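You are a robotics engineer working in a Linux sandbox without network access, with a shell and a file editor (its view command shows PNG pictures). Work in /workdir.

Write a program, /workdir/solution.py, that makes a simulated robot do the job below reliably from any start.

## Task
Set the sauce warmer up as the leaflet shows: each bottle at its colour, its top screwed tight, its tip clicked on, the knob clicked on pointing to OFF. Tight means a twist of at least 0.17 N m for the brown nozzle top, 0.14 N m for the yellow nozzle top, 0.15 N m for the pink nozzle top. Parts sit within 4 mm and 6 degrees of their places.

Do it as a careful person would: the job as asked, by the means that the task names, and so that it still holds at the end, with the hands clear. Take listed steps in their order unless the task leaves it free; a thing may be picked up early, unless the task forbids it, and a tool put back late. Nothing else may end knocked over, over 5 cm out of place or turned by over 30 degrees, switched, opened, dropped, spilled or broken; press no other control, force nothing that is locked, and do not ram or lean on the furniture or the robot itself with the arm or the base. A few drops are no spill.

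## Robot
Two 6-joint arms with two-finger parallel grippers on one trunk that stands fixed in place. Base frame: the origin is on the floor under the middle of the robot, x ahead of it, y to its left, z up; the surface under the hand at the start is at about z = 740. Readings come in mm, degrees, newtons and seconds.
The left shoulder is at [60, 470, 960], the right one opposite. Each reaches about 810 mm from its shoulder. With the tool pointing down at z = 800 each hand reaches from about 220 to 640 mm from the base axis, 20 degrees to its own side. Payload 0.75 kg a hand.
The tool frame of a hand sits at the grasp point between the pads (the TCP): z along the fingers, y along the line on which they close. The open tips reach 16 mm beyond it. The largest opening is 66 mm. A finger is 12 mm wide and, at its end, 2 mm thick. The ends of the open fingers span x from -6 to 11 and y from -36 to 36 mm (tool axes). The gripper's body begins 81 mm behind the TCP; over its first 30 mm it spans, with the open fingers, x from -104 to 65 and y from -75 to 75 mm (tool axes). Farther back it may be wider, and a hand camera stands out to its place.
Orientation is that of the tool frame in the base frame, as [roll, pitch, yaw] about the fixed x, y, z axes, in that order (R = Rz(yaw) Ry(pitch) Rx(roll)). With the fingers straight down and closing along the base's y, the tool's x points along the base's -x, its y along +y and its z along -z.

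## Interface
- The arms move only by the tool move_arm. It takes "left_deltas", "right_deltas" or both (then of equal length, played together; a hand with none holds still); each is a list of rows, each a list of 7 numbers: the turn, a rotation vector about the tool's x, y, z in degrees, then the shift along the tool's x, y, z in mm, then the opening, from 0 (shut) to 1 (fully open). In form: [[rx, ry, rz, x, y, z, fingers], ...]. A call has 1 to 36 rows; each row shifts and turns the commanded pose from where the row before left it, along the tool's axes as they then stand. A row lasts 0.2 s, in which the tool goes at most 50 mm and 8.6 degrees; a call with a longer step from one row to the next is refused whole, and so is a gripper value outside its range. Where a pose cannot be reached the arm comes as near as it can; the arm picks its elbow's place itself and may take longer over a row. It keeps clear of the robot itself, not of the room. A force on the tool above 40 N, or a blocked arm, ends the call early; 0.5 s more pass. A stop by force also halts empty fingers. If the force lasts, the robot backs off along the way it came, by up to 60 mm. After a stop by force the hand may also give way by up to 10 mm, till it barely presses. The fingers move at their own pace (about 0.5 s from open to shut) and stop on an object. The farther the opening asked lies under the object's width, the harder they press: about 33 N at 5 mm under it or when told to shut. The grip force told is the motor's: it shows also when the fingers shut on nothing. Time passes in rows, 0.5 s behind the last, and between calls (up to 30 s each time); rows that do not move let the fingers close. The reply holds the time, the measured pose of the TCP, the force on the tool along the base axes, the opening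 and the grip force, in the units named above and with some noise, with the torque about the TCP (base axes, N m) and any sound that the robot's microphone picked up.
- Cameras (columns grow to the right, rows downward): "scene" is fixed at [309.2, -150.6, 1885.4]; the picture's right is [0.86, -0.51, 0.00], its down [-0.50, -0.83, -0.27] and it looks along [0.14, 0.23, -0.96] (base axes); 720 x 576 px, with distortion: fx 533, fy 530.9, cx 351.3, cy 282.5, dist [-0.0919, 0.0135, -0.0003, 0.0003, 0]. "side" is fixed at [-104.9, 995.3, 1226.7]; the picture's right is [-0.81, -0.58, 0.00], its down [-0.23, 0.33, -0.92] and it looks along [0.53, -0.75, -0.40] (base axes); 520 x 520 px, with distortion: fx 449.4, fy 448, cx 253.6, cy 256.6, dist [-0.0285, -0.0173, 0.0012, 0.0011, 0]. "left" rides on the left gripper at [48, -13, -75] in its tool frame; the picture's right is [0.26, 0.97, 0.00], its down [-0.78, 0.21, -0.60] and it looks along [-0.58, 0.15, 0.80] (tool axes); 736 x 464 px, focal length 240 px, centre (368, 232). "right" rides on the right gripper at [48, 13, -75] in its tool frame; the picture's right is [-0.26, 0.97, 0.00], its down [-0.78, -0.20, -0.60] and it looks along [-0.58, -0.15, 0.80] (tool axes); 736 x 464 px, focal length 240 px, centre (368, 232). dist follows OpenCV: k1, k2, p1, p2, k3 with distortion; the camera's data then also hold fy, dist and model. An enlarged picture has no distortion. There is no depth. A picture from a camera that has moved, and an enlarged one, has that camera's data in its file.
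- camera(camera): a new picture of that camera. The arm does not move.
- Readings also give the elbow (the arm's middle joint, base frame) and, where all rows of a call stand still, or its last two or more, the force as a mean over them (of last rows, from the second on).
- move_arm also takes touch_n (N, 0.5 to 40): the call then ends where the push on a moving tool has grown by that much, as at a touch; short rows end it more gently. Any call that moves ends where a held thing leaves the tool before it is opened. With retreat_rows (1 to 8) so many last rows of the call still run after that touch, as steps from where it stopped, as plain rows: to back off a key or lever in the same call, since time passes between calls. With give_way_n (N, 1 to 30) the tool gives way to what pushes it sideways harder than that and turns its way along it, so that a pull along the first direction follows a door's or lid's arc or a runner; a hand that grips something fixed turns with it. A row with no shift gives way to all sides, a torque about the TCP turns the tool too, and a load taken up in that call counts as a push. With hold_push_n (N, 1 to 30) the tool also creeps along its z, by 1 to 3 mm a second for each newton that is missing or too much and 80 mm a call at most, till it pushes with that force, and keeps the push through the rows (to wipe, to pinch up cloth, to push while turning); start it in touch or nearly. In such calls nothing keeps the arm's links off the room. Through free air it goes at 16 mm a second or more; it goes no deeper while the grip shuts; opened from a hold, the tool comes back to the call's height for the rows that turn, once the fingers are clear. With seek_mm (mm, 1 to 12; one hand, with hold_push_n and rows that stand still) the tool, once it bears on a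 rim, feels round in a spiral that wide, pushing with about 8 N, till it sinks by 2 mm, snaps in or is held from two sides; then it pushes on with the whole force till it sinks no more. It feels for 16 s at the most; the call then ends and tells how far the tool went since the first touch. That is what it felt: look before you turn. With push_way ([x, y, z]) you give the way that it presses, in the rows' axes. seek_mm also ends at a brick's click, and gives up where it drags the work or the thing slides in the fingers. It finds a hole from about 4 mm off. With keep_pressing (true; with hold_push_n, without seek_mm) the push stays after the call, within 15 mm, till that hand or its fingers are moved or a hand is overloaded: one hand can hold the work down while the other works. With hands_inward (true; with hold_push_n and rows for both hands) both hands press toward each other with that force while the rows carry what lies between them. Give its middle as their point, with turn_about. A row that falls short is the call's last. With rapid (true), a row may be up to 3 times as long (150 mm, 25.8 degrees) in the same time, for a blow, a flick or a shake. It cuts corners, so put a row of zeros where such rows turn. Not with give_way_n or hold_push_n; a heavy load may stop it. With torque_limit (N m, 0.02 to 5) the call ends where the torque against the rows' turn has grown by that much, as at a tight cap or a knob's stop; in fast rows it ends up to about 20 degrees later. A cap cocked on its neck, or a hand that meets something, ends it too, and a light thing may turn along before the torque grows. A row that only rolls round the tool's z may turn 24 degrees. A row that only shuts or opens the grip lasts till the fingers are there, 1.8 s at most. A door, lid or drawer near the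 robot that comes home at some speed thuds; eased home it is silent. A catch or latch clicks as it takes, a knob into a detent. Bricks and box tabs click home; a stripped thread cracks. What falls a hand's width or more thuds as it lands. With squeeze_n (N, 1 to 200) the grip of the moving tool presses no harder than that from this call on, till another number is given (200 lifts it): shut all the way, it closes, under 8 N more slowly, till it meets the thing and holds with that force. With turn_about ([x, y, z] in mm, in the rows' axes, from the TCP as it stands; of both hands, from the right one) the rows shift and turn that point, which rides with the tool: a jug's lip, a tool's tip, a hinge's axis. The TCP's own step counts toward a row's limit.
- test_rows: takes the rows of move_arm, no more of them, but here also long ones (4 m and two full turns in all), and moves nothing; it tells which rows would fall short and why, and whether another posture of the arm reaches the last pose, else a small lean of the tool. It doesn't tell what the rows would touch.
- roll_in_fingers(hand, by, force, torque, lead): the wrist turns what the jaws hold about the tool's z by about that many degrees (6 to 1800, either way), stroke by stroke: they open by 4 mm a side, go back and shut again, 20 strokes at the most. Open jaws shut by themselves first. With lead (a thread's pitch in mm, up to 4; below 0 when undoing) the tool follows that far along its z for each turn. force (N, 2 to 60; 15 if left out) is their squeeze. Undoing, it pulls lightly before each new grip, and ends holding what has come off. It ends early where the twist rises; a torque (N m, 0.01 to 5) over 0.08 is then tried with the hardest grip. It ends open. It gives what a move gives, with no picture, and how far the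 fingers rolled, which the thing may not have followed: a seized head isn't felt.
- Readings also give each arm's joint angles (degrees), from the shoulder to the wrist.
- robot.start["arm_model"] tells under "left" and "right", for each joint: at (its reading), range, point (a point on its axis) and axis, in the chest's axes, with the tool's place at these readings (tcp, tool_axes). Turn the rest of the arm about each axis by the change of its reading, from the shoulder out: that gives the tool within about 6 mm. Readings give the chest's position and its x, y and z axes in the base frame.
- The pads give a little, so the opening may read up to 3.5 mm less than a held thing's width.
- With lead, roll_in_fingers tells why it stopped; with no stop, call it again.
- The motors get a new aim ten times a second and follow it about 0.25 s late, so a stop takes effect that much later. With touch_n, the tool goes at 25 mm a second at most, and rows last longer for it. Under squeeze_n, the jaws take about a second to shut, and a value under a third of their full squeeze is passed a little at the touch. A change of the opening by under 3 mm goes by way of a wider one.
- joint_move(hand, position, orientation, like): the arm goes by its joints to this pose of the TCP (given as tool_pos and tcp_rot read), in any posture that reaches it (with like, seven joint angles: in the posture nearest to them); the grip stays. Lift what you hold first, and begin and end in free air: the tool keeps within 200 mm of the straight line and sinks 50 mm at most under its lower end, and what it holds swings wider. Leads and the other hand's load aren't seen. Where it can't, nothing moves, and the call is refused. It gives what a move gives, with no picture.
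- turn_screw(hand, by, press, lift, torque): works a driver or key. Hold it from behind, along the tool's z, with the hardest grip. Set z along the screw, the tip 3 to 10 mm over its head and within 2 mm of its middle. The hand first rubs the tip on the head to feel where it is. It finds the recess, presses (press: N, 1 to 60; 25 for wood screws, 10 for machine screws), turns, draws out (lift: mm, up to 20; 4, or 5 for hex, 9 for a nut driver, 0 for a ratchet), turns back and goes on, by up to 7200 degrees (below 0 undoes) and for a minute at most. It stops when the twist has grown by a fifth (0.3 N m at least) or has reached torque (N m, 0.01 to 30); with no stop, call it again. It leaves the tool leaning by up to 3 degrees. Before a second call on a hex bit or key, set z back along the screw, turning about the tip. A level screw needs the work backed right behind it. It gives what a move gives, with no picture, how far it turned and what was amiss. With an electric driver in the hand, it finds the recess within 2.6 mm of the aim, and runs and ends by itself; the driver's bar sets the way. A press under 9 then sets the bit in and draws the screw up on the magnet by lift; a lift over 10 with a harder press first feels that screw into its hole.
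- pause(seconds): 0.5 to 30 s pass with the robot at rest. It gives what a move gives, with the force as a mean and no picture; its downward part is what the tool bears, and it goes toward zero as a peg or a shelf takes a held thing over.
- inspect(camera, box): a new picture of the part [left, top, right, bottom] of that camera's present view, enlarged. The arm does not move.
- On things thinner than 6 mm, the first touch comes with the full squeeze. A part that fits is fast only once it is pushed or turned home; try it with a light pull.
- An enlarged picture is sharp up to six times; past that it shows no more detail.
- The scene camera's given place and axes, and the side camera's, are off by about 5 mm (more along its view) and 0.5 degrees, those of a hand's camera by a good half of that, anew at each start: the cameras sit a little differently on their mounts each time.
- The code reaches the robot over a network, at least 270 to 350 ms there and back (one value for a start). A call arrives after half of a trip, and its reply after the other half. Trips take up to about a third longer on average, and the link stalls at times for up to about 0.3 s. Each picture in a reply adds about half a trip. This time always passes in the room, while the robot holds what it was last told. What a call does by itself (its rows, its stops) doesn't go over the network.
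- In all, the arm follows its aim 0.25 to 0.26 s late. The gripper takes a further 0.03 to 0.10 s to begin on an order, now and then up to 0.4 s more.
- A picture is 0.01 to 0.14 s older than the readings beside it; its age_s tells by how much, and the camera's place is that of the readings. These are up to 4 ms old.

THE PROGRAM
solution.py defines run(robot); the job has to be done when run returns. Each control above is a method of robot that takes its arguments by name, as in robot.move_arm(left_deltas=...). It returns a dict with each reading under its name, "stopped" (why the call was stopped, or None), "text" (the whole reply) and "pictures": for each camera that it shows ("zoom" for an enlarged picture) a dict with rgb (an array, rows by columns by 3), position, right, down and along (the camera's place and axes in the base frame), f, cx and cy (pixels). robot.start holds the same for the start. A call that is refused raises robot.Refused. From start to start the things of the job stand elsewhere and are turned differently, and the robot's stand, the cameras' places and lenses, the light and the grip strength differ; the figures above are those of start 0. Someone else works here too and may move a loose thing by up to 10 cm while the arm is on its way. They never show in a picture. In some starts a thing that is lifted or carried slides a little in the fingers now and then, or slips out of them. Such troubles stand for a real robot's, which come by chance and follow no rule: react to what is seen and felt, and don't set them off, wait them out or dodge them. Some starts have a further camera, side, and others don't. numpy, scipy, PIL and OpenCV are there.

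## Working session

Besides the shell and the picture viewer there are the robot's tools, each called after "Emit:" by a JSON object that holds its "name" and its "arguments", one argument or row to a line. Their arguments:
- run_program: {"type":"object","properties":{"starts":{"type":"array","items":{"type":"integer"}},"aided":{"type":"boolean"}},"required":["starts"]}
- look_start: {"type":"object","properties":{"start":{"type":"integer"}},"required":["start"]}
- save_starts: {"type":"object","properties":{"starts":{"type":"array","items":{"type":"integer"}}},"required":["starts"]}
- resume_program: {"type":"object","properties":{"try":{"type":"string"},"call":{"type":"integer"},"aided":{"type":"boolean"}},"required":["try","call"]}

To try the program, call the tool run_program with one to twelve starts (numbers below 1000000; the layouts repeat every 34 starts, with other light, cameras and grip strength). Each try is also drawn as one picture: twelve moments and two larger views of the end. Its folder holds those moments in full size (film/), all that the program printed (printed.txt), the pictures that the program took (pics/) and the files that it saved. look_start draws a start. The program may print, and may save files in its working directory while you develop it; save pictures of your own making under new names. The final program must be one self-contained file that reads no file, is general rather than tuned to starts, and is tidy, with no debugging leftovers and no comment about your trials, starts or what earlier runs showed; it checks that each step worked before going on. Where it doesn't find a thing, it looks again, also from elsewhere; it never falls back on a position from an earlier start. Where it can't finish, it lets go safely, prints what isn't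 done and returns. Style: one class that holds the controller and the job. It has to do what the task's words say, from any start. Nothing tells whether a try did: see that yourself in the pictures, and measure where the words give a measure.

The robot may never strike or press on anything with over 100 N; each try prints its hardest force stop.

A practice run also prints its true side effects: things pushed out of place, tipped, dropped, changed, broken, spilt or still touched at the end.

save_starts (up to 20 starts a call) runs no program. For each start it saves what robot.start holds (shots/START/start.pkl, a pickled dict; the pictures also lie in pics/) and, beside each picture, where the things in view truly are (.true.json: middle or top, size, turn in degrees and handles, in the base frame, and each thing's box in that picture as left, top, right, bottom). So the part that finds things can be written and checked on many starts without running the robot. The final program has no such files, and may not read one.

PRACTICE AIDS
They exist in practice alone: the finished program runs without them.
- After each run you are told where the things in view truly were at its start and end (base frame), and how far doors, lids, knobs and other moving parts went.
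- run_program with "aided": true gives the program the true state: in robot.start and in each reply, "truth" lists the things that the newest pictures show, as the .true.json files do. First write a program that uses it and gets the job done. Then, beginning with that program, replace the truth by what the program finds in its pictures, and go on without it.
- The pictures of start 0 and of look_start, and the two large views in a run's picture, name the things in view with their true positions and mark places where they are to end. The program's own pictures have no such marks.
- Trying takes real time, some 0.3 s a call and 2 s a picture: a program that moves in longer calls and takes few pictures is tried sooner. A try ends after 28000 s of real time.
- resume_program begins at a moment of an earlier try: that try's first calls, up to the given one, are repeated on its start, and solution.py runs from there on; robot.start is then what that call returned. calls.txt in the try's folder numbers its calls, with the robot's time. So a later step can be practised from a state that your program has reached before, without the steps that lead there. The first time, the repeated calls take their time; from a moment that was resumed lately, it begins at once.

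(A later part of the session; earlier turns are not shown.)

```bash
cd /workdir && wc -l src/*.py && cat src/h_job.py
```

```text
   133 src/a_kin.py
   118 src/b_shape.py
   204 src/c_parts.py
   346 src/d_see.py
   287 src/e_ctrl.py
   343 src/f_look.py
   449 src/g_hand.py
   411 src/h_job.py
  2291 total
from g_hand import *  #DEV
class SauceWarmerJob(SauceWarmerJob):  #DEV

    # ------------------------------------------------------------------ putting a part in its place
    def find_warmer(self):
        """Measures the housing with a free hand; what is fitted in it has moved along with it."""
        hand = nearest_hand(self.where["housing"][:3, 3])
        for swing, least in ((-40, 0.6), (30, 0.56), (-10, 0.5), (-40, 0.3)):
            before = self.where["housing"]
            self.jaws[hand] = FULL_OPENING
            self.travel(hand, self.vantage(hand, apply(before, WELL), 170, swing * DEG))
            support, seen = self.sight(hand, "housing", before, 3.0, 0.4, 1.2)
            if support > least:
                self.where["housing"] = seen
            else:
                self.find("housing", hand)
            if np.abs(apply(self.where["housing"], SHAFT) - apply(before, SHAFT)).max() > 3:
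                for name in self.fitted:
                    self.where[name] = self.where["housing"] @ inv(before) @ self.where[name]
            if support > least:
                return hand
        raise RuntimeError("the warmer can't be made out")

    def warmer_has_moved(self):
        """Whether the scene camera shows the housing elsewhere, for when a load hides it from the hand."""
        view, here = self.look("scene"), self.where["housing"]
        shifts = grid(*[np.arange(-108, 109, 4)] * 2, np.arange(-15, 16, 1.5) * DEG)
        poses = inv(self.eye(view)) @ upright(shifts + np.r_[here[:2, 3], yaw_of(here)])
        seen = visible_edges(view, SHAPES["housing"], inv(self.eye(view)) @ here, [])
        scores = []
        for some in np.array_split(poses, 16):
            match, pixels = edge_match(*layer(view, 1, None), some, seen.points, seen.tangents)
            shown = sample(view.free, pixels)
            scores += list(np.sum(match * shown, axis=1) / (shown.sum(1) + 40))
        near = np.linalg.norm(shifts * (1, 1, 150), axis=1) < 10
        self.trace("moved?", max(scores), np.max(scores, where=near, initial=0), np.max(scores, where=~near, initial=0), shifts[np.argmax(scores)])  #DEV
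        return max(scores) > np.max(scores, where=near, initial=0) + 0.05

    def look_at_seat(self, hand, name):
        """Measures again what the held part goes into, as far as the hand's camera sees it."""
        holder, depth = holder_of(name), SEATS[kind_of(name)][2]
        around = apply(self.seat(name), grid((-70, 70), (-70, 70), (depth,))) if name == "knob" else None
        if name in ("pan", "plate"):
            seen = None if self.warmer_has_moved() else self.where[holder]
        else:
            seen = self.measure(hand, holder, 2.5, 0.4, 1.0, around=around)
        if seen is not None:
            self.where[holder] = seen
        elif not self.retrying:
            raise RuntimeError(f"the {holder} isn't where it was")

    def lower(self, hand, q, shifts, **options):
        """Shifts the held part from where joint angles q put it: down by the shoulder alone and
        sideways by the light joints, so that the others' friction doesn't lead it astray."""
        T, axes, points = forward(hand, q, True)
        J = np.cross(axes, (T @ self.held[hand][1])[:3, 3] - points).T
        turns = np.c_[np.linalg.pinv(J * [1, 1, 0, 1, 1, 0])[:, :2], np.eye(6)[1] / J[2, 1]]
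        return self.follow(hand, q + np.array(shifts) @ turns.T, **options)

    def foot_height(self, hand):
        """The height of the highest point of the held part's foot."""
        return apply(self.carried(hand), shape_of(self.held[hand][0]).corners * (1, 1, 0))[:, 2].max()

    def tip_in(self, hand, mouth, end):
        """Sets the pan, which has hardly any play, into the well with a corner of its near (1) or far
        (-1) end first, draws it against the two walls there and levels it. Tells whether it is in."""
        def tool_at(step):
            return nudged(mouth, step * (-y * DEG, x * DEG, 0, x, y, 1), corner) @ inv(self.held[hand][1])

        x, y, _ = np.sign(apply(inv(mouth), SHOULDER[hand])) * (end, 1, 0)
        corner, width = SHAPES["pan"].corners.max(0) * (x, y, 0), self.opening(hand)
        self.glide(hand, tool_at(CORNER_FIRST[0]), 5, learn=0.5)
        self.settle(hand, tool_at(CORNER_FIRST[0]), 1.5, 2.0)
        for steps in (CORNER_FIRST[1:3], CORNER_FIRST[3:]):
            for step in steps:
                self.glide(hand, tool_at(step), 2.5)
                self.rep(f"tip in {apply(inv(mouth) @ self.carried(hand), corner) - corner}", hand)  #DEV
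            self.measure_held(hand)
            mouth = mouth @ pose((apply(inv(mouth) @ self.carried(hand), corner) - corner) * (1, 0, 0))
        pried_open = self.opening(hand) > width + 1
        return not pried_open and self.foot_height(hand) < mouth[2, 3] - 4

    def circle_in(self, hand, mouth):
        """Sets the held part on a mouth and circles on the rim until it sinks. Tells whether it did."""
        above = shifted(mouth, 4 * UP) @ inv(self.held[hand][1])
        self.glide(hand, above, 5, learn=0.5)
        self.settle(hand, above, 0.7, 2.5)
        q, start = self.joints(hand), self.foot_height(hand)
        self.ways[hand][:] = 0
        self.heard = ""
        stopped = self.lower(hand, q, np.outer(np.arange(1, 6) / 5, (mouth[2, 3] - 7 - start) * UP))
        for circles in (*SPIRAL, None):
            self.measure_held(hand)
            self.rep(f"sunk {mouth[2, 3] - self.foot_height(hand):.1f} off {(self.carried(hand) - self.seat(self.held[hand][0]))[:2, 3]}", hand)  #DEV
            if self.foot_height(hand) < mouth[2, 3] - 3.8 or "snap" in self.heard:
                return True
            if stopped or circles is None:
                return False
            stopped = self.lower(hand, q, circles + (self.foot_height(hand) - 6 - start) * UP, rest=0)

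    def press_home(self, hand, name, goal):
        """Takes a part that has entered its seat all the way down; tells whether it got there."""
        placed = self.carried(hand)
        q, left = self.joints(hand), placed[2, 3] - goal[2, 3]
        if kind_of(name) in ("tip", "knob"):
            for push in (3, 8, 13, 18):
                if "snap" in self.heard or self.lower(hand, q, [-left * UP] * 2, push=(push - 2.5, push)):
                    break
                self.rep(f"click {push} {(self.carried(hand) - goal)[:3, 3]}", hand)  #DEV
            return "snap" in self.heard
        if left > 10:
            T = pose([*placed[:2, 3], goal[2, 3] - 4], goal[:3, :3])
            self.glide(hand, T @ inv(self.held[hand][1]), 5)
        else:
            self.lower(hand, q, [-left * UP], push=4)
        self.rep(f"home {(self.carried(hand) - goal)[:3, 3]}", hand)  #DEV
        return self.carried(hand)[2, 3] < goal[2, 3] + 8

    def has_caught(self, hand, name):
        """Whether a top, lifted a little, brings its bottle along: then it had entered after all."""
        bottle = holder_of(name)
        hanging = pose(self.carried(hand)[:3, 3] - SEATS["top"][1])
        return self.sight(hand, bottle, hanging, 2.5)[0] > self.sight(hand, bottle, self.where[bottle], 2.5)[0]

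    def insert(self, hand, name, spin):
        """Lowers the held part into its seat, turned by `spin`, and presses it home."""
        kind = kind_of(name)
        for trial in range(2 if name == "pan" else len(TRIALS)):
            self.check_held(hand)
            self.look_at_seat(hand, name)
            goal = self.seat(name) @ spin
            mouth = shifted(goal, SEATS[kind][2] * UP)
            if name == "pan":
                entered = self.tip_in(hand, mouth, (-1) ** trial)
                self.trace("tipped", entered, mouth[2, 3] - self.foot_height(hand))  #DEV
            else:
                entered = self.circle_in(hand, shifted(mouth, TRIALS[trial]))
            if entered and self.press_home(hand, name, goal):
                return
            self.relax(hand)
            self.glide(hand, shifted(self.tool(hand), 20 * UP), 4)
            if kind == "top" and self.has_caught(hand, name):
                self.glide(hand, goal @ inv(self.held[hand][1]), 3)
                return
            T = mouth @ inv(self.held[hand][1])
            self.glide(hand, self.raised(hand, T, T[2, 3] + 4 + LOOK_GAP[kind]))
        raise RuntimeError(f"the {name} doesn't go in")

    def sits(self, hand, name, goal, swings=(None, -50, 40)):
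        """Looks, from several sides if need be, whether a part sits at its goal; notes where it is."""
        body = shape_of(name)
        top, proud = body.height * UP, min(0.56 * SEATS[kind_of(name)][2], 8)
        self.where[name] = goal
        self.set_jaws(hand, FULL_OPENING)
        for swing in swings:
            if swing is not None:
                self.travel(hand, self.vantage(hand, apply(goal, top), 60, swing * DEG))
            support, seen = self.sight(hand, name, goal, 2.5, 1.5, 2.0)
            if support > SURE:
                off = apply(seen, body.corners) - apply(goal, body.corners)
                self.trace("seated", name, off.mean(0), off[:, 2].max(), yaw_of(inv(goal) @ seen) / DEG)  #DEV
                if (np.linalg.norm(off.mean(0)[:2]) < 7 and off[:, 2].max() < proud
                        and abs(yaw_of(inv(goal) @ seen)) < 5 * DEG):
                    shift = np.clip(apply(seen, top) - apply(goal, top), (-7, -7, -1), (7, 7, 1))
                    self.where[name] = pose(goal[:3, 3] + shift, rot_z(yaw_of(seen)))
                    return True
        return False

    def stand_up(self, hand, colour):
        """Looks whether a bottle has stuck aslant in its hole; if so, draws it upright and tells so."""
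        stack = [name for name in PARTS if name in self.fitted and colour_of(name) == colour]
        heights = {part: (self.where[part] - self.where[stack[0]])[2, 3] * UP for part in stack}
        name = stack[:2][-1]
        crown = shape_of(name).height * UP
        self.jaws[hand] = FULL_OPENING
        self.travel(hand, self.vantage(hand, apply(self.seat(stack[0]), heights[name] + crown), 70))
        plate = self.measure(hand, "plate", 2.5, 0.4, 1.0)
        upright = self.seat(stack[0], None if plate is None else {"plate": plate})
        goal, support, seen = shifted(upright, heights[name]), 0.0, None
        for lean in LEANS:
            if support < 0.65:
                near = nudged(upright, np.r_[lean, 0, 0, 0], 80 * UP) @ pose(heights[name])
                support, seen = max((support, seen), self.sight(hand, name, near, 5, 2, 2),
                                    key=lambda pair: pair[0])
        self.trace("lean", name, (apply(seen, crown) - apply(goal, crown))[:2] if support else "")  #DEV
        if support < SURE or np.linalg.norm((apply(seen, crown) - apply(goal, crown))[:2]) < 6:
            return False
        for part in stack:
            self.where[part] = seen @ pose(heights[part] - heights[name])
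        plan = self.plan(name, self.stances(name, seen), self.stances(name, goal, {name: goal}))
        if plan.cost < np.inf and self.grasp(name, plan):
            T = shifted(goal, 2 * UP) @ plan.take
            self.glide(plan.hand, T, 3)
            self.settle(plan.hand, T, 1.3, 2.0, 3)
            self.relax(plan.hand)
            self.let_go(plan.hand, plan.grip.opening)
        for part in stack:
            self.where[part] = shifted(upright, heights[part])
        return True

    def check_seated(self, hand, name, **options):
        """Where a part doesn't sit right, notes how it lies so that it is fitted anew. A top that
        lies on its neck may stay, since screwing draws it straight."""
        for _ in range(3):
            goal = self.seat(name)
            if self.sits(hand, name, goal, **options):
                return
            if colour_of(name) not in COLOURS or not self.stand_up(hand, colour_of(name)):
                break
        self.where[name] = shifted(goal, min(SEATS[kind_of(name)][2], 12) / 2 * UP)
        support, seen = self.sight(hand, name, self.where[name], 6, 5, 5)
        if support > SURE and name in self.turned:
            self.where[name] = goal
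            return
        self.fitted.remove(name)
        self.turned.pop(name, None)
        self.where[name] = seen
        if support < SURE:
            self.fallen[name] = self.where.pop(name)
        raise RuntimeError(f"the {name} doesn't sit in its place")

    def stays(self, name, T):
        """Whether a bottle or top at this pose is so near its place that it mustn't be lifted off."""
        off = apply(T, shape_of(name).middle) - apply(self.seat(name), shape_of(name).middle)
        return kind_of(name) in ("bottle", "top") and np.linalg.norm(off) < 13

    def place(self, name):
        """Fetches a part and puts it in its place."""
        kind, hand = kind_of(name), nearest_hand(self.seat(name)[:3, 3])
        if name not in self.where:
            self.find(name)
        if not self.stays(name, self.where[name]):
            plan = self.fetch(name)
            hand, T = plan.hand, plan.goal @ inv(self.held[plan.hand][1])
            self.travel(hand, self.raised(hand, T, T[2, 3] + SEATS[kind][2] + LOOK_GAP[kind]), 30)
            self.insert(hand, name, inv(self.seat(name)) @ plan.goal)
        self.fitted.append(name)
        if kind == "top":
            self.turned[name] = 0.0
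        if hand in self.held:
            self.relax(hand)
            self.let_go(hand, self.opening(hand) + 15)
        self.check_seated(hand, name)

    # ------------------------------------------------------------------ screwing
    def plan_stroke(self, name, angles, hands=HANDS):
        """A clockwise stroke on a top, through as many of the angles and with as little tilt as may
        be: its hand and that hand's poses in the top's frame."""
        best = SimpleNamespace(worth=0)
        for grip, hand in itertools.product(GRIPS["top"], hands):
            out = self.where[name][:3, 3] - SHOULDER[hand]
            headings = math.atan2(out[1], out[0]) - yaw_of(self.where[name]) - angles
            poses = [pose(rotation=rot_z(heading)) @ grip.poses[0] @ pose(PADS * (1, 0, 0))
                     for heading in headings]
            clear = [self.stance_cost(hand, self.where[name] @ P, grip.opening, gripped_with(name))
                     < CRAMPED and self.reach(hand, self.where[name] @ P, 25) is not None for P in poses]
            for good, run in itertools.groupby(zip(clear, poses), lambda pair: pair[0]):
                run = [P for _, P in run]
                worth = good * (len(run) - 3) / (1 + 2 * grip.cost)
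                if worth > best.worth:
                    best = SimpleNamespace(worth=worth, hand=hand, poses=run, step=angles[1] - angles[0],
                                           short=angles is SHORT_STROKE, slip=0.15 + grip.cost / 15)
        if not best.worth:
            raise RuntimeError(f"no hand can turn the {name}")
        return best

    def turn(self, name, stroke, push, twist):
        """One stroke on a top, pressing it down, until a twist is met. Tells why it stopped."""
        def sunk(rows):
            shares = np.minimum((self.turned[name] + stroke.step * np.array([0, rows])) / THREAD_TURN, 1)
            return shifted(self.where[name], THREAD_DEPTH * (shares[0] - shares[1]) * UP)

        hand, poses = stroke.hand, stroke.poses
        self.glide(hand, self.where[name] @ poses[0], 9, learn=0.5)
        self.settle(hand, self.where[name] @ poses[0], 1.3, 1.5, 3)
        self.set_jaws(hand, 0)
        if abs(self.opening(hand) + 1 - GRIPS["top"][0].width) > 3:
            raise RuntimeError(f"the fingers missed the {name}")
        path = np.array([inverse(hand, sunk(k) @ P) for k, P in enumerate(poses)])
        path = self.joints(hand) + (path - path[0]) * ([1, 0, 0, 1, 0, 1] if stroke.short else 1)
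        self.ways[hand][1:3] = 1
        stopped = self.follow(hand, path[[0] * 8], rest=0, push=push * np.linspace(0.1, 1, 8) ** 0.7)
        self.rep("pressed", hand)  #DEV
        stopped = stopped or self.follow(hand, path[1:], rest=0, push=push, since=path[0],
                                         torque_limit=twist)
        reached = int(np.argmin(np.abs(path[:, 5] - self.joints(hand)[5])))
        self.where[name] = sunk(reached)
        self.turned[name] += reached * stroke.step
        self.rep(f"turned {self.turned[name] / DEG:.0f} push {push:.0f} {(self.tool(hand) - self.where[name] @ poses[reached])[:3, 3]}", hand)  #DEV
        self.relax(hand)
        self.set_jaws(hand, STROKE_OPENING)
        lifted = shifted(self.where[name], 2 * UP)
        self.follow(hand, [inverse(hand, lifted @ P) for P in poses[reached::-1]])
        self.thread(name)  #DEV
        return stopped or ""

    def screw(self, name):
        """Runs a top down its thread in long strokes. Then tightens it in short ones, pressing hard
        so that its bottle stands firm, until the twist asked for has been met three times."""
        long = self.plan_stroke(name, LONG_STROKE)
        hand, tight = long.hand, TIGHT[colour_of(name)]
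        short = self.plan_stroke(name, SHORT_STROKE, [hand])
        self.trace("stroke", hand, len(long.poses), len(short.poses), long.poses[0], short.poses[0])  #DEV
        self.thread(name)  #DEV
        self.jaws[hand] = FULL_OPENING
        self.travel(hand, self.hover(hand, name, self.where[name] @ short.poses[0]))
        self.sits(hand, name, self.where[name], [None])
        self.jaws[hand] = STROKE_OPENING
        self.travel(hand, self.hover(hand, name, self.where[name] @ long.poses[0]))
        for _ in range(20):
            if self.turned[name] < THREAD_TURN * (1 + long.slip):
                self.turn(name, long, 5.0, tight + 0.08)
        push, met = 13.0, 0
        for attempt in range(14):
            if attempt in (5, 7, 9, 11) and not met:
                self.turn(name, long, 8.0, tight + 0.08)
            stopped = self.turn(name, short, push, tight + np.interp(attempt, (2, 5), (0.08, 0.02)))
            met += "torque" in stopped
            push += 0.5 if "torque" in stopped else -2 if stopped else 1.5
            if met == 3:
                break
        self.glide(hand, self.hover(hand, name, self.tool(hand)), 8)
        if met < 3 or not self.sits(hand, name, shifted(self.seat(name), -THREAD_DEPTH * UP)):
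            self.turned[name] = 0.75 * THREAD_TURN
            self.where[name] = shifted(self.seat(name), -0.75 * THREAD_DEPTH * UP)
            raise RuntimeError(f"the {name} doesn't get tight")
        del self.turned[name]

    # ------------------------------------------------------------------ the job
    def undone(self):
        return [name for name in PARTS if name not in self.fitted or name in self.turned]

    def next_part(self):
        """The next part in the leaflet's order; of those in one step, one that is easy to take."""
        step = [name for name in self.undone() if kind_of(name) == kind_of(self.undone()[0])]
        return next(itertools.chain(self.turned, (name for name in step if name in self.where
                                                  and self.effort(name) < 9), step))

    def assemble(self):
        """Does what is left of the job, and looks over the parts that were clicked on."""
        if not self.holes:
            self.survey()
            self.save("survey")  #DEV
        for name in list(self.fallen):
            self.find(name)
        hand = self.find_warmer()
        for colour in COLOURS:
            if self.retrying and f"{colour} bottle" in self.fitted:
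                self.stand_up(hand, colour)
        while self.undone():
            if len(self.fitted) in (0, 2):
                self.clear_ahead()
            name = self.next_part()
            if name not in self.fitted:
                self.place(name)
                self.save(name)  #DEV
            if name in self.turned:
                self.screw(name)
                self.save("tight " + name)  #DEV
            self.retrying = False
        for colour in COLOURS:
            self.stand_up(hand, colour)
            self.check_seated(hand, f"{colour} tip")
        self.check_seated(hand, "knob", swings=(0, -50, 40))

    def free_hands(self):
        """Ends any push, lifts the hands clear and puts down what they still hold."""
        for hand in HANDS:
            if np.linalg.norm((self.tool(hand) - PARK[hand])[:3, 3]) < 60:
                continue
            self.relax(hand)
            if hand in self.held and not self.measure_held(hand) and self.opening(hand) < 1:
                self.lose(hand)
            name, grip = self.held.get(hand, (None, None))
            T = self.tool(hand)
            if name is None:
                self.set_jaws(hand, self.opening(hand) + 14)
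                self.glide(hand, self.raised(hand, T, T[2, 3] + 50), 8)
            elif name in self.fitted + ["housing"] or self.stays(name, T @ grip):
                self.let_go(hand, self.opening(hand) + 18)
            else:
                self.put_aside(hand)

    def work(self):
        """Does the job, beginning again after a mishap until one step has failed several times."""
        mishaps = []
        while mishaps.count(self.undone()) < 6 and len(mishaps) < 20:
            try:
                if self.retrying:
                    self.free_hands()
                self.assemble()
                break
            except (RuntimeError, self.robot.Refused) as mishap:
                print(f"Trouble: {mishap}.")
                self.failed()  #DEV
                mishaps.append(self.undone())
                self.retrying, self.missed = True, []
        for _ in range(3):
            try:
                self.free_hands()
                for hand in HANDS:
                    self.travel(hand, PARK[hand])
                break
            except (RuntimeError, self.robot.Refused) as mishap:
                print(f"Trouble: {mishap}.")
        for name in self.undone():
            print(f"Not done: the {name} isn't {'tight' if name in self.turned else 'fitted'}.")


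def run(robot):
    SauceWarmerJob(robot).work()
```

```bash
cd /workdir && cat src/e_ctrl.py; cat tools/dev.py tools/devjob.py tools/devsol.sh tools/tr.sh
```

```text
from d_see import *  #DEV


# ----------------------------------------------------------------------------------------------
# The controller and the job
# ----------------------------------------------------------------------------------------------
MOST_EXTRA = np.radians([0.4, 1.5, 1.2, 0.6, 0.8, 0.6])
YIELD = np.radians([0, 0.4, 0.3, 4.0, 1.4, 0]) / 1000        # a joint's give under 1 N mm
STAND_FRONT, STAND_TOP, WALL = 180.0, 835.0, 850.0
TABLE_AREA, TABLE_MARGIN = ((225, 800), (-560, 800)), 45.0
PARK = {"left": pose([270, 520, 1090], tool_down(0)), "right": pose([270, -470, 1090], tool_down(0))}
TUCKED = pose([225, -190, 1110], tool_down(55 * DEG))
PARTS = (["pan", "plate"] + [f"{colour} {kind}" for kind in ("bottle", "top", "tip")
                             for colour in COLOURS] + ["knob"])
LOOK_GAP = {"pan": 22, "plate": 25, "bottle": 20, "top": 70, "tip": 45, "knob": 50}
TRIALS = [rot_z(k * 137.5 * DEG)[:, 0] * 1.1 * math.sqrt(k) for k in range(6)]
SPIRAL = np.array([rot_z(k * 45 * DEG)[:, 0] * (1 + k / 8) for k in range(64)]).reshape(4, 16, 3)
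LONG_STROKE, SHORT_STROKE = np.linspace(-140, 140, 36) * DEG, np.linspace(-20, 20, 11) * DEG
LEANS = [0 * UP] + [rot_z(k * 60 * DEG)[:, 0] * 11 * DEG for k in range(6)]
STROKE_OPENING = 52.0
CRAMPED = 50.0                                               # the cost of a pose with hardly any room
SURE = 0.5                                                   # the share of edges met in a sure fit

# The pan's way into the well: turns (degrees) that dip one corner, and shifts toward that corner.
CORNER_FIRST = np.array([(9, 3.5, 0, -7, -7, 5), (9, 3.5, 0, -7, -7, -8), (9, 3.5, 0, 6, -7, -9),
                         (9, 0, 0, 1.5, -7, -12), (9, 0, 0, 0, 8, -11), (0, 0, 0, -1, 7, -15),
                         (0, 0, 0, -1, 2, -18)])


class SauceWarmerJob:
    """Finds the parts, corrects the arms' readings by what the cameras see, and assembles."""

    def __init__(self, robot):
        self.robot = robot
        self.reading = robot.start
        self.white = {camera: white_of(p) for camera, p in robot.start["pictures"].items()}
        self.offsets = {hand: np.zeros(6) for hand in HANDS}        # true less read joint angles
        self.mounts = {camera: np.zeros(6) for camera in HANDS + ("scene",)}
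        self.aim = {hand: None for hand in HANDS}                   # the commanded pose, if known
        self.ways = {hand: np.zeros(6) for hand in HANDS}           # how each joint last turned
        self.extra = {hand: np.zeros((2, 6)) for hand in HANDS}     # lag learnt, back and forth
        self.jaws = {hand: FULL_OPENING for hand in HANDS}          # the opening asked for
        self.where = {}                                             # part: its pose
        self.held = {}                                              # hand: (part, pose in the tool)
        self.fallen = {}                                            # part astray: its last pose
        self.heard = ""                                             # the sounds since last cleared
        self.table = None                                           # corners of its usable top
        self.holes = {}                                             # colour: its hole, from -1 to 1
        self.missed = []                                            # (part, place where it wasn't)
        self.fitted = []                                            # parts in the warmer
        self.turned = {}                                            # top not yet tight: its turn
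        self.home = None                                            # the warmer's place, while aside
        self.retrying = False

    # ------------------------------------------------------------------ readings and plain moves
    def joints(self, hand):
        """The arm's true joint angles."""
        read = np.radians(self.reading[hand + "_joint angles"])[[0, 1, 3, 4, 5, 6]]
        read *= [-1, 1, 1, -1, 1, -1] if hand == "left" else 1
        J = jacobian(hand, read)[:3]
        miss = self.reading[hand + "_tool_pos"] - forward(hand, read)[:3, 3]
        return read + J.T @ np.linalg.solve(J @ J.T + 1e3 * np.eye(3), miss) + self.offsets[hand]

    def tool(self, hand):
        return forward(hand, self.joints(hand))

    def carried(self, hand):
        """The pose of the part in the hand."""
        return self.tool(hand) @ self.held[hand][1]

    def opening(self, hand):
        return self.reading[hand + "_opening"]

    def command(self, hand, q, push=0.0):
        """The pose to command for true joint angles and a downward push (N): the joints sag, trail
        by their friction and give under the load."""
        _, _, points = forward(hand, q, True)
        out = np.linalg.norm((points[3] - points[0])[:2])
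        sag = np.radians([0, -0.003 * out, -0.25, 0, 0, 0])
        friction = np.radians([0.1, 0.2 + 0.0018 * out, 0.35, 0.1, 0.18, 0.18])
        ways, (back, forth) = self.ways[hand], self.extra[hand]
        lag = sag + ways * friction + ((1 - ways) * back + (1 + ways) * forth) / 2
        return forward(hand, q - self.offsets[hand] + lag - push * YIELD * jacobian(hand, q)[2])

    def relax(self, hand):
        """Commands the pose that holds the arm where it is, which ends any push."""
        self.ways[hand][:] = 0
        aim = self.command(hand, self.joints(hand))
        angles = Rotation.from_matrix(aim[:3, :3]).as_euler("xyz", degrees=True)
        try:
            self.reading = self.robot.joint_move(hand=hand, position=aim[:3, 3].tolist(),
                                                 orientation=angles.tolist(),
                                                 like=self.reading[hand + "_joint angles"])
            self.aim[hand] = aim
        except self.robot.Refused as refusal:  #DEV
            self.trace("   NOTE relax refused", refusal)  #DEV
#KEEP        except self.robot.Refused:
            if self.aim[hand] is None:
                self.aim[hand] = forward(hand, self.joints(hand) - self.offsets[hand])

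    def lose(self, hand):
        """Notes that the held part has slipped out of the fingers, and where."""
        name, grip = self.held.pop(hand)
        self.aim[hand] = None
        if name == "housing":
            self.where[name] = self.tool(hand) @ grip
        else:
            self.fallen[name] = self.tool(hand) @ grip
        self.trace("LOST", name, self.tool(hand) @ grip)  #DEV
        raise RuntimeError(f"the {name} slipped out of the {hand} hand")

    def send(self, hand, steps, **options):
        """Plays steps (a turn in degrees and a shift, in the tool's axes); tells why it stopped."""
        rows = [[float(v) for v in step] + [self.jaws[hand] / FULL_OPENING] for step in steps]
        for first in range(0, len(rows), 36):
            self.reading = self.robot.move_arm(**{hand + "_deltas": rows[first:first + 36]}, **options)
            self.heard += " ".join(line for line in self.reading["text"].splitlines()
                                   if line.startswith("heard"))
            self.noted(hand)  #DEV
            if self.reading["stopped"]:
                break
        if "left the tool" in (self.reading["stopped"] or "") and hand in self.held:
            self.lose(hand)
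        if self.reading["stopped"] or "out of reach" in self.reading["text"]:
            self.aim[hand] = None
        elif self.aim[hand] is not None:
            for row in rows:
                self.aim[hand] = self.aim[hand] @ pose(row[3:6], rot(np.radians(row[:3])))
        return self.reading["stopped"]

    def follow(self, hand, path, rest=2, learn=0.0, push=0.0, since=None, **options):
        """Moves through joint angles, a row each, from the present ones or those of `since`;
        `learn` takes that share of the miss to heart."""
        if self.aim[hand] is None:
            self.relax(hand)
        before, aim, steps = self.joints(hand) if since is None else since, self.aim[hand], []
        for q, force in zip(path, np.broadcast_to(push, len(path))):
            turning = np.clip(np.abs(q - before) / (0.04 * DEG) - 0.5, 0, 1)
            self.ways[hand] += (np.sign(q - before) - self.ways[hand]) * turning
            step = inv(aim) @ self.command(hand, q, force)
            turn, shift = rotvec(step[:3, :3]), step[:3, 3]
            count = int(max(np.linalg.norm(turn) / (8.5 * DEG), np.linalg.norm(shift) / 49)) + 1
            steps += [np.r_[turn / DEG, rot(-turn * k / count) @ shift] / count for k in range(count)]
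            before, aim = q, aim @ step
        stopped = self.send(hand, steps + [np.zeros(6)] * rest, **options)
        if self.aim[hand] is not None:
            shares = np.clip(1 + np.outer((-1, 1), self.ways[hand]), 0, 1)
            self.extra[hand] = np.clip(self.extra[hand] + learn * shares * (before - self.joints(hand)),
                                       -MOST_EXTRA, MOST_EXTRA)
        return stopped

    def set_jaws(self, hand, opening, **options):
        self.jaws[hand] = min(opening, FULL_OPENING)
        self.send(hand, np.zeros((3, 6)), **options)

    @staticmethod
    def straight(hand, start, goal, count):
        """Joint angles along the straight line between two poses (None where out of reach)."""
        turn = rotvec(start[:3, :3].T @ goal[:3, :3])
        return [inverse(hand, pose(start[:3, 3] + s * (goal[:3, 3] - start[:3, 3]),
                                   start[:3, :3] @ rot(s * turn)))
                for s in np.arange(1, count + 1) / count]

    def glide(self, hand, goal, pace=12.0, **options):
        """Moves the tool straight to a pose, `pace` mm a row."""
        start = self.tool(hand)
        step = inv(start) @ goal
        length = max(np.linalg.norm(step[:3, 3]), 150 * np.linalg.norm(rotvec(step[:3, :3])))
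        path = self.straight(hand, start, goal, int(length / pace) + 1)
        stopped = self.follow(hand, [q for q in path if q is not None], **options)
        if stopped:
            raise RuntimeError(f"the {hand} arm was {stopped}")

    def settle(self, hand, goal, within=0.7, height=2.0, tries=5):
        """Corrects the tool's pose until it reads right, leaving small errors to the light joints.
        After so many tries it grows less particular."""
        for slack in [1] * tries + [1.4, 1.7, 2, 2.5, 3, 4]:
            q = self.joints(hand)
            now = forward(hand, q)
            miss = np.r_[goal[:3, 3] - now[:3, 3], rotvec(goal[:3, :3] @ now[:3, :3].T)]
            self.trace("settle", miss[:3], miss[3:] / DEG)  #DEV
            level_right = max(abs(miss[2]) / height, np.linalg.norm(miss[3:]) / DEG / (0.6 + within / 2)) < slack
            if level_right and np.linalg.norm(miss[:2]) < within * slack:
                return
            weights = np.r_[3, 3, 0.6, [2 / DEG] * 3]
            moving = [0, 3, 4, 5] if level_right and np.linalg.norm(miss[:2]) < 2.5 else list(range(6))
            J = jacobian(hand, q)[:, moving] * weights[:, None]
            q[moving] += np.linalg.solve(J.T @ J + np.eye(len(moving)) * (0.3 / DEG) ** 2,
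                                         J.T @ (miss * weights))
            if self.follow(hand, [q], learn=0.7 / slack):
                return

    # ------------------------------------------------------------------ clear paths
    def reach(self, hand, T, bend=28.0):
        """Joint angles for a pose that lies well within the arm's range, else None."""
        q = inverse(hand, T)
        if q is None or q[2] - UPPER_BEND < bend * DEG or q[4] < 14 * DEG:
            return None
        read = q - self.offsets[hand]
        return q if np.all((read > JOINT_LOW) & (read < JOINT_HIGH)) else None

    def arm_balls(self, hand, q, opening, load=None):
        """Balls round the arm, the hand and its load (a part and its pose in the tool)."""
        T, _, points = forward(hand, q, True)
        balls = hand_balls(opening)
        if load:
            body = shape_of(load[0])
            skin = apply(load[1], np.vstack([body.corners[::2], body.edges[::4, :3]]))
            balls = np.vstack([balls, np.c_[skin, np.ones(len(skin))]])
        forearm = points[2] + np.outer(np.linspace(0, 0.9, 7), points[3] - points[2])
        return np.vstack([np.c_[apply(T, balls[:, :3]), balls[:, 3]], np.c_[forearm, np.full(7, 34)]])

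    def clearance(self, balls, ignore=(), where=None):
        """The least gap between balls and the things round them, the table's top aside."""
        points, radii = balls[:, :3], balls[:, 3]
        gap = np.min(np.minimum(np.maximum(points[:, 0] - STAND_FRONT, points[:, 2] - STAND_TOP),
                                WALL - points[:, 0]) - radii)
        for name, T in (where or self.where).items():
            if name not in ignore:
                body = shape_of(name)
                local = (points - T[:3, 3]) @ T[:3, :3]
                near = np.linalg.norm(local - body.middle, axis=1) - radii - body.bound < min(gap, 60)
                if near.any():
                    gap = min(gap, np.min(distance(body, local[near]) - radii[near]))
        return min(gap, 60.0)

    def raised(self, hand, T, height):
        """The pose lifted to a height, and drawn in toward the shoulder as far as that needs."""
        inward = unit((SHOULDER[hand] - T[:3, 3]) * [1, 1, 0])
        for pull in range(0, 300, 10):
            lifted = shifted(T, UP * max(height - T[2, 3], 0) + inward * pull)
            if height <= T[2, 3] or self.reach(hand, lifted, 20) is not None:
                return lifted
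        return T

    def route(self, hand, goal):
        """Joint angles up, across and down to the goal, no higher than it takes to keep clear."""
        start = self.tool(hand)
        opening = max(self.jaws[hand], self.opening(hand))

        def gap_at(q):
            balls = self.arm_balls(hand, q, opening, self.held.get(hand))
            return min(self.clearance(balls), np.min(balls[:, 2] - balls[:, 3]) - TABLE + 12)

        ends = [(T[:3, 3], gap_at(q)) for T, q in ((start, self.joints(hand)),
                                                   (goal, inverse(hand, goal)))]
        best = (-np.inf, None)
        for height in np.arange(min(start[2, 3], goal[2, 3]), 1200, 30):
            first, last = self.raised(hand, start, height), self.raised(hand, goal, height)
            up, down = (self.straight(hand, a, b, int(np.linalg.norm((a - b)[:3, 3]) / 15) + 1)
                        for a, b in ((start, first), (last, goal)))
            if any(q is None for q in up + down):
                continue
            across = inverse(hand, last) - up[-1]
            count = int(np.max(np.abs(across) * [600, 600, 400, 200, 200, 120]) / 15) + 1
            path = up + [up[-1] + across * k / count for k in range(1, count + 1)] + down
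            worst = 0.0
            for q in path:
                at = forward(hand, q)[:3, 3]
                wanted = min([25.0] + [min(gap, 8) - 1 + 0.3 * np.linalg.norm((at - end)[:2])
                                       for end, gap in ends])
                worst = min(worst, gap_at(q) - wanted)
                if worst <= best[0]:
                    break
            best = max(best, (worst, path), key=lambda pair: pair[0])
            if worst >= 0:
                break
        if best[0] < -15:
            raise RuntimeError(f"the {hand} arm has no clear way")
        return np.array([self.joints(hand)] + best[1])

    def travel(self, hand, goal, pace=42.0):
        """Takes the tool to a pose by a clear route, starting and stopping gently."""
        other = HANDS[hand == "left"]
        if goal is not PARK[hand] and np.linalg.norm((self.tool(other) - PARK[other])[:3, 3]) > 60:
            self.travel(other, PARK[other])
        path = self.route(hand, goal)
        poses = [forward(hand, q) for q in path]
        rows = np.cumsum([0] + [max(np.linalg.norm((a - b)[:3, 3]) / pace, 1e-6,
                                    np.linalg.norm(rotvec(a[:3, :3].T @ b[:3, :3])) / (8.2 * DEG))
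                                for a, b in zip(poses, poses[1:])])
        count = math.ceil(rows[-1]) + 3
        speeds = np.minimum(1, np.minimum(np.arange(1, count + 1) / 3, np.arange(count, 0, -1) / 4) ** 1.3)
        times = np.cumsum(speeds) / speeds.sum() * rows[-1]
        stopped = self.follow(hand, np.array([np.interp(times, rows, angles) for angles in path.T]).T)
        if stopped:
            raise RuntimeError(f"the {hand} arm was {stopped}")
import sys,pickle,time,atexit
sys.path.insert(0,'/workdir/src')
from a_kin import *
class Log:
    def __init__(s,robot):
        s.r=robot;s.start=robot.start;s.Refused=robot.Refused;s.f=open('log.pkl','wb');s.n=0;s.put('start',{},robot.start)
    def put(s,n,k,r):
        r=dict(r)
        if r.get('pictures'): r['pictures']={c:{a:(b if a!='rgb' else cv2.imencode('.png',b)[1]) for a,b in p.items()} for c,p in r['pictures'].items()}
        pickle.dump((n,k,r),s.f);s.f.flush()
    def note(s,**k): pickle.dump(('note',k,{}),s.f);s.f.flush()
    def __getattr__(s,n):
        def f(**k):
            s.n+=1
            r=getattr(s.r,n)(**k);s.put(n,k,r);return r
        return f
def load(d,pics=True):
    f=open(d+'/log.pkl','rb');L=[]
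    while 1:
        try: n,k,r=pickle.load(f)
        except Exception: break
        if pics:
            for p in (r.get('pictures') or {}).values(): p['rgb']=cv2.imdecode(p['rgb'],1)
        L.append((n,k,r))
    return L
def read(r,h): return pose(r[h+'_tool_pos'],Rotation.from_euler('xyz',r[h+'_tcp_rot'],degrees=True).as_matrix())
class Simple:
    def __init__(s,robot):
        s.r=Log(robot);s.last=robot.start;s.cmd={h:read(robot.start,h) for h in HANDS};s.g={h:1 for h in HANDS}
    def go(s,h,T,**k):
        a=inverse(h,s.cmd[h]);b=inverse(h,T)
        n=1
        while 1:
            P=[s.cmd[h]]+[forward(h,a+(b-a)*i/n) for i in range(1,n+1)]
            D=[inv(P[i])@P[i+1] for i in range(n)]
            rows=np.array([[*np.degrees(rotvec(d[:3,:3])),*d[:3,3],s.g[h]] for d in D])
            if np.linalg.norm(rows[:,:3],axis=1).max()<8.3 and np.linalg.norm(rows[:,3:6],axis=1).max()<40: break
            n+=1
        rows=rows.tolist()+[[0]*6+[s.g[h]]]*2
        for i in range(0,len(rows),36):
            s.last=s.r.move_arm(**{h+'_deltas':rows[i:i+36]},**k)
            if s.last['stopped']: print('STOP',s.last['stopped'])
        s.cmd[h]=T;s.r.note(hand=h,cmd=T)
        return s.last
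import sys; sys.path.insert(0,'/workdir/tools')
from dev import *
import glob,importlib,os
M=importlib.import_module(os.path.basename(sorted(glob.glob('/workdir/src/[a-z]_*.py'))[-1])[:-3])
globals().update({k:v for k,v in vars(M).items() if not k.startswith('__') and k!='run'})
np.set_printoptions(precision=1,suppress=True,linewidth=250)
TN={'warmer housing':'housing','water pan':'pan','bottle plate':'plate','thermostat knob':'knob','leaflet':'leaflet'}
for c in COLOURS: TN.update({c+' squeeze bottle':c+' bottle',c+' nozzle top':c+' top',c+' tip cap':c+' tip'})
def fmt(a):
    if isinstance(a,np.ndarray):
        if a.shape==(4,4): return '<%.1f %.1f %.1f y%.1f t%.1f>'%(*a[:3,3],yaw_of(a)/DEG,math.acos(min(1,abs(a[2,2])))/DEG)
        return '['+' '.join('%.*f'%(2 if abs(a).max()<1.5 else 1,x) for x in a.ravel())+']' if a.size else '[]'
    return '%.2f'%a if isinstance(a,(float,np.floating)) else str(a)
class Dev(SauceWarmerJob):
    def trace(s,*a): print('%4d %6.1f'%(getattr(s.robot,'n',0),s.reading['clock']),*map(fmt,a),flush=True,file=open('trace.txt','a') if os.getcwd()!='/workdir' else None)
    def shown(s,view,name,fit,T0=None,spread=None,blockers=()):
        im=np.clip(view.image[...,::-1],0,255).astype(np.uint8).copy()
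        im=(255*(im/max(np.percentile(im,99),1)).clip(0,1)**0.7).astype(np.uint8)
        if hasattr(fit,'seen'):
            for p,w in zip(project(view,apply(fit.pose,fit.seen.points)),fit.weights):
                cv2.circle(im,(int(p[0]*16),int(p[1]*16)),24,(0,int(255*w),int(255*(1-w))),-1,cv2.LINE_AA,4)
        cv2.putText(im,'%.2f %.2f'%(fit.support,fit.share),(4,im.shape[0]-8),0,0.7,(255,255,0),2)
        d='fits' if os.getcwd()!='/workdir' else 'view/fits'
        os.makedirs(d,exist_ok=True);cv2.imwrite('%s/%04d_%s.jpg'%(d,getattr(s.robot,'n',0),name.replace(' ','_')),im)
        v={k:x for k,x in vars(view).items() if k not in('layers','image','free')}
        pickle.dump(dict(view=v,png=cv2.imencode('.png',np.clip(view.image*s.white[view.camera]+.5,0,255).astype(np.uint8))[1],white=s.white[view.camera],name=name,T0=T0,spread=spread,blockers=blockers,pose=fit.pose,support=fit.support,eye=s.eye(view)),open('%s/%04d_%s.pkl'%(d,getattr(s.robot,'n',0),name.replace(' ','_')),'wb'))
    def noted(s,h):
        known=('clock','left_','right_','chest','left joints','right joints','stops so far')
        x=[l[:200] for l in s.reading['text'].split('\n') if not l.startswith(known)]
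        if x: s.trace('   NOTE',*x)
    def rep(s,t,h='left'):
        r=s.reading;T=s.tool(h)
        known=('clock','left_','right_','chest','left joints','right joints')
        s.trace(t,T,'F',np.array(r.get(h+'_mean force',r[h+'_wrist_force'])),'Mz %.3f'%(T[:3,2]@r[h+'_torque']),'op',s.opening(h),r[h+'_gripper_force'])
    def true(s,*names,cam='side'):
        r=s.robot.camera(camera=cam);T={TN.get(t['name'],t['name']):t for t in r.get('truth',[])}
        s.trace('      TRUE',*['%s %s y%s t%s'%(n,T[n]['centre'],T[n]['yaw'],T[n]['tilt']) for n in names if n in T]);return T
    def failed(s):
        import traceback;s.trace('FAILED',' < '.join('%s:%d'%(f.name,f.lineno) for f in traceback.extract_tb(sys.exc_info()[2])[::-1]),sys.exc_info()[1]);s.save('failed%d'%s.robot.n)
    def thread(s,name):
        if 'truth' not in s.robot.r.start: return
        T={TN.get(t['name']):t for t in s.robot.camera(camera='left').get('truth',[])}
        if name in T and holder_of(name) in T:
            a=T[holder_of(name)]['yaw']-T[name]['yaw'];z=vars(s).setdefault('zero',{}).setdefault(name,a)
            s.trace('      THREAD %.0f bottle yaw %.0f'%((a-z+30)%360-30,T[holder_of(name)]['yaw']),T[name]['centre'],T[name]['tilt'])
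    def candidate(s,*a): pass
    def keep(s,name,views,area,last):
        if os.getcwd()=='/workdir': return
        V=[{**{k:x for k,x in vars(v).items() if k not in('layers','image','free')},'png':cv2.imencode('.png',np.clip(v.image*s.white[v.camera]+.5,0,255).astype(np.uint8))[1]} for v in views]
        T=s.true(name,cam=views[-1].camera) if 'truth' in s.robot.r.start else {}
        pickle.dump(({k:v for k,v in vars(s).items() if k not in('robot','views')},name,V,area,last,T.get(name)),open('spot_%04d.pkl'%s.robot.n,'wb'))
    def save(s,tag):
        pickle.dump(({k:v for k,v in vars(s).items() if k not in('robot','views')},s.robot.n,s.robot.start),open(f'state_{tag}.pkl'.replace(' ','_'),'wb'));s.trace('SAVED',tag)
    @classmethod
    def resume(c,robot,path):
        d,n,st=pickle.load(open(path,'rb'));s=c(SimpleNamespace(start=st));vars(s).update(d);s.robot=Log(robot);s.robot.n=n;s.robot.start=st
        s.retrying='failed' in path;print('resumed',path,robot.start.get('clock'),s.reading['clock']);return s
    def compare(s,things):
        out=[]
        for t in things:
            n=TN[t['name']]
            if n not in s.where: out.append(n+' MISSING');continue
            T=s.where[n];b=shape_of(n);d=apply(T,b.middle)-t['centre']
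            out.append(n[:2]+n.split()[-1][:3]+'(%.0f,%.0f'%tuple(d[:2])+(',%.0fd'%(wrap(yaw_of(T)-t['yaw']*DEG,b.period)/DEG) if b.period else '')+')')
        print('ERR',*out)

def main(robot,state=None):
    import traceback
    j=Dev.resume(robot,'/workdir/runs/'+state) if state else Dev(Log(robot));t=time.time()
    try: j.work()
    except Exception as e:
        j.trace('FAILED',traceback.format_exc());print('FAILED',repr(e)[:200])
    print('fitted',len(j.fitted),'real %.0f cpu %.0f'%(time.time()-t,time.process_time()))
#!/bin/bash
# devsol.sh [state] : makes solution.py the logging stub
printf "import sys; sys.path.insert(0,'/workdir/tools')\nfrom devjob import *\ndef run(robot): main(robot${1:+,'$1'})\n" > /workdir/solution.py
#!/bin/bash
# tr.sh RUN from to [exclude-regex]
awk -v a=${2:-0} -v b=${3:-99999} '$1+0>=a && $1+0<=b' /workdir/runs/$1/trace.txt | grep -Ev "${4:-search|settle|NOTE out}" | sed -E 's/^ *([0-9]+) +[0-9.]+ +/\1 /; s/NOTE stopped in row ([0-9]+) \(\w+ hand\): (.{18}).*/STOP \1 \2/; s/ op (\S+) .*/ op \1/' | cut -c1-170
```

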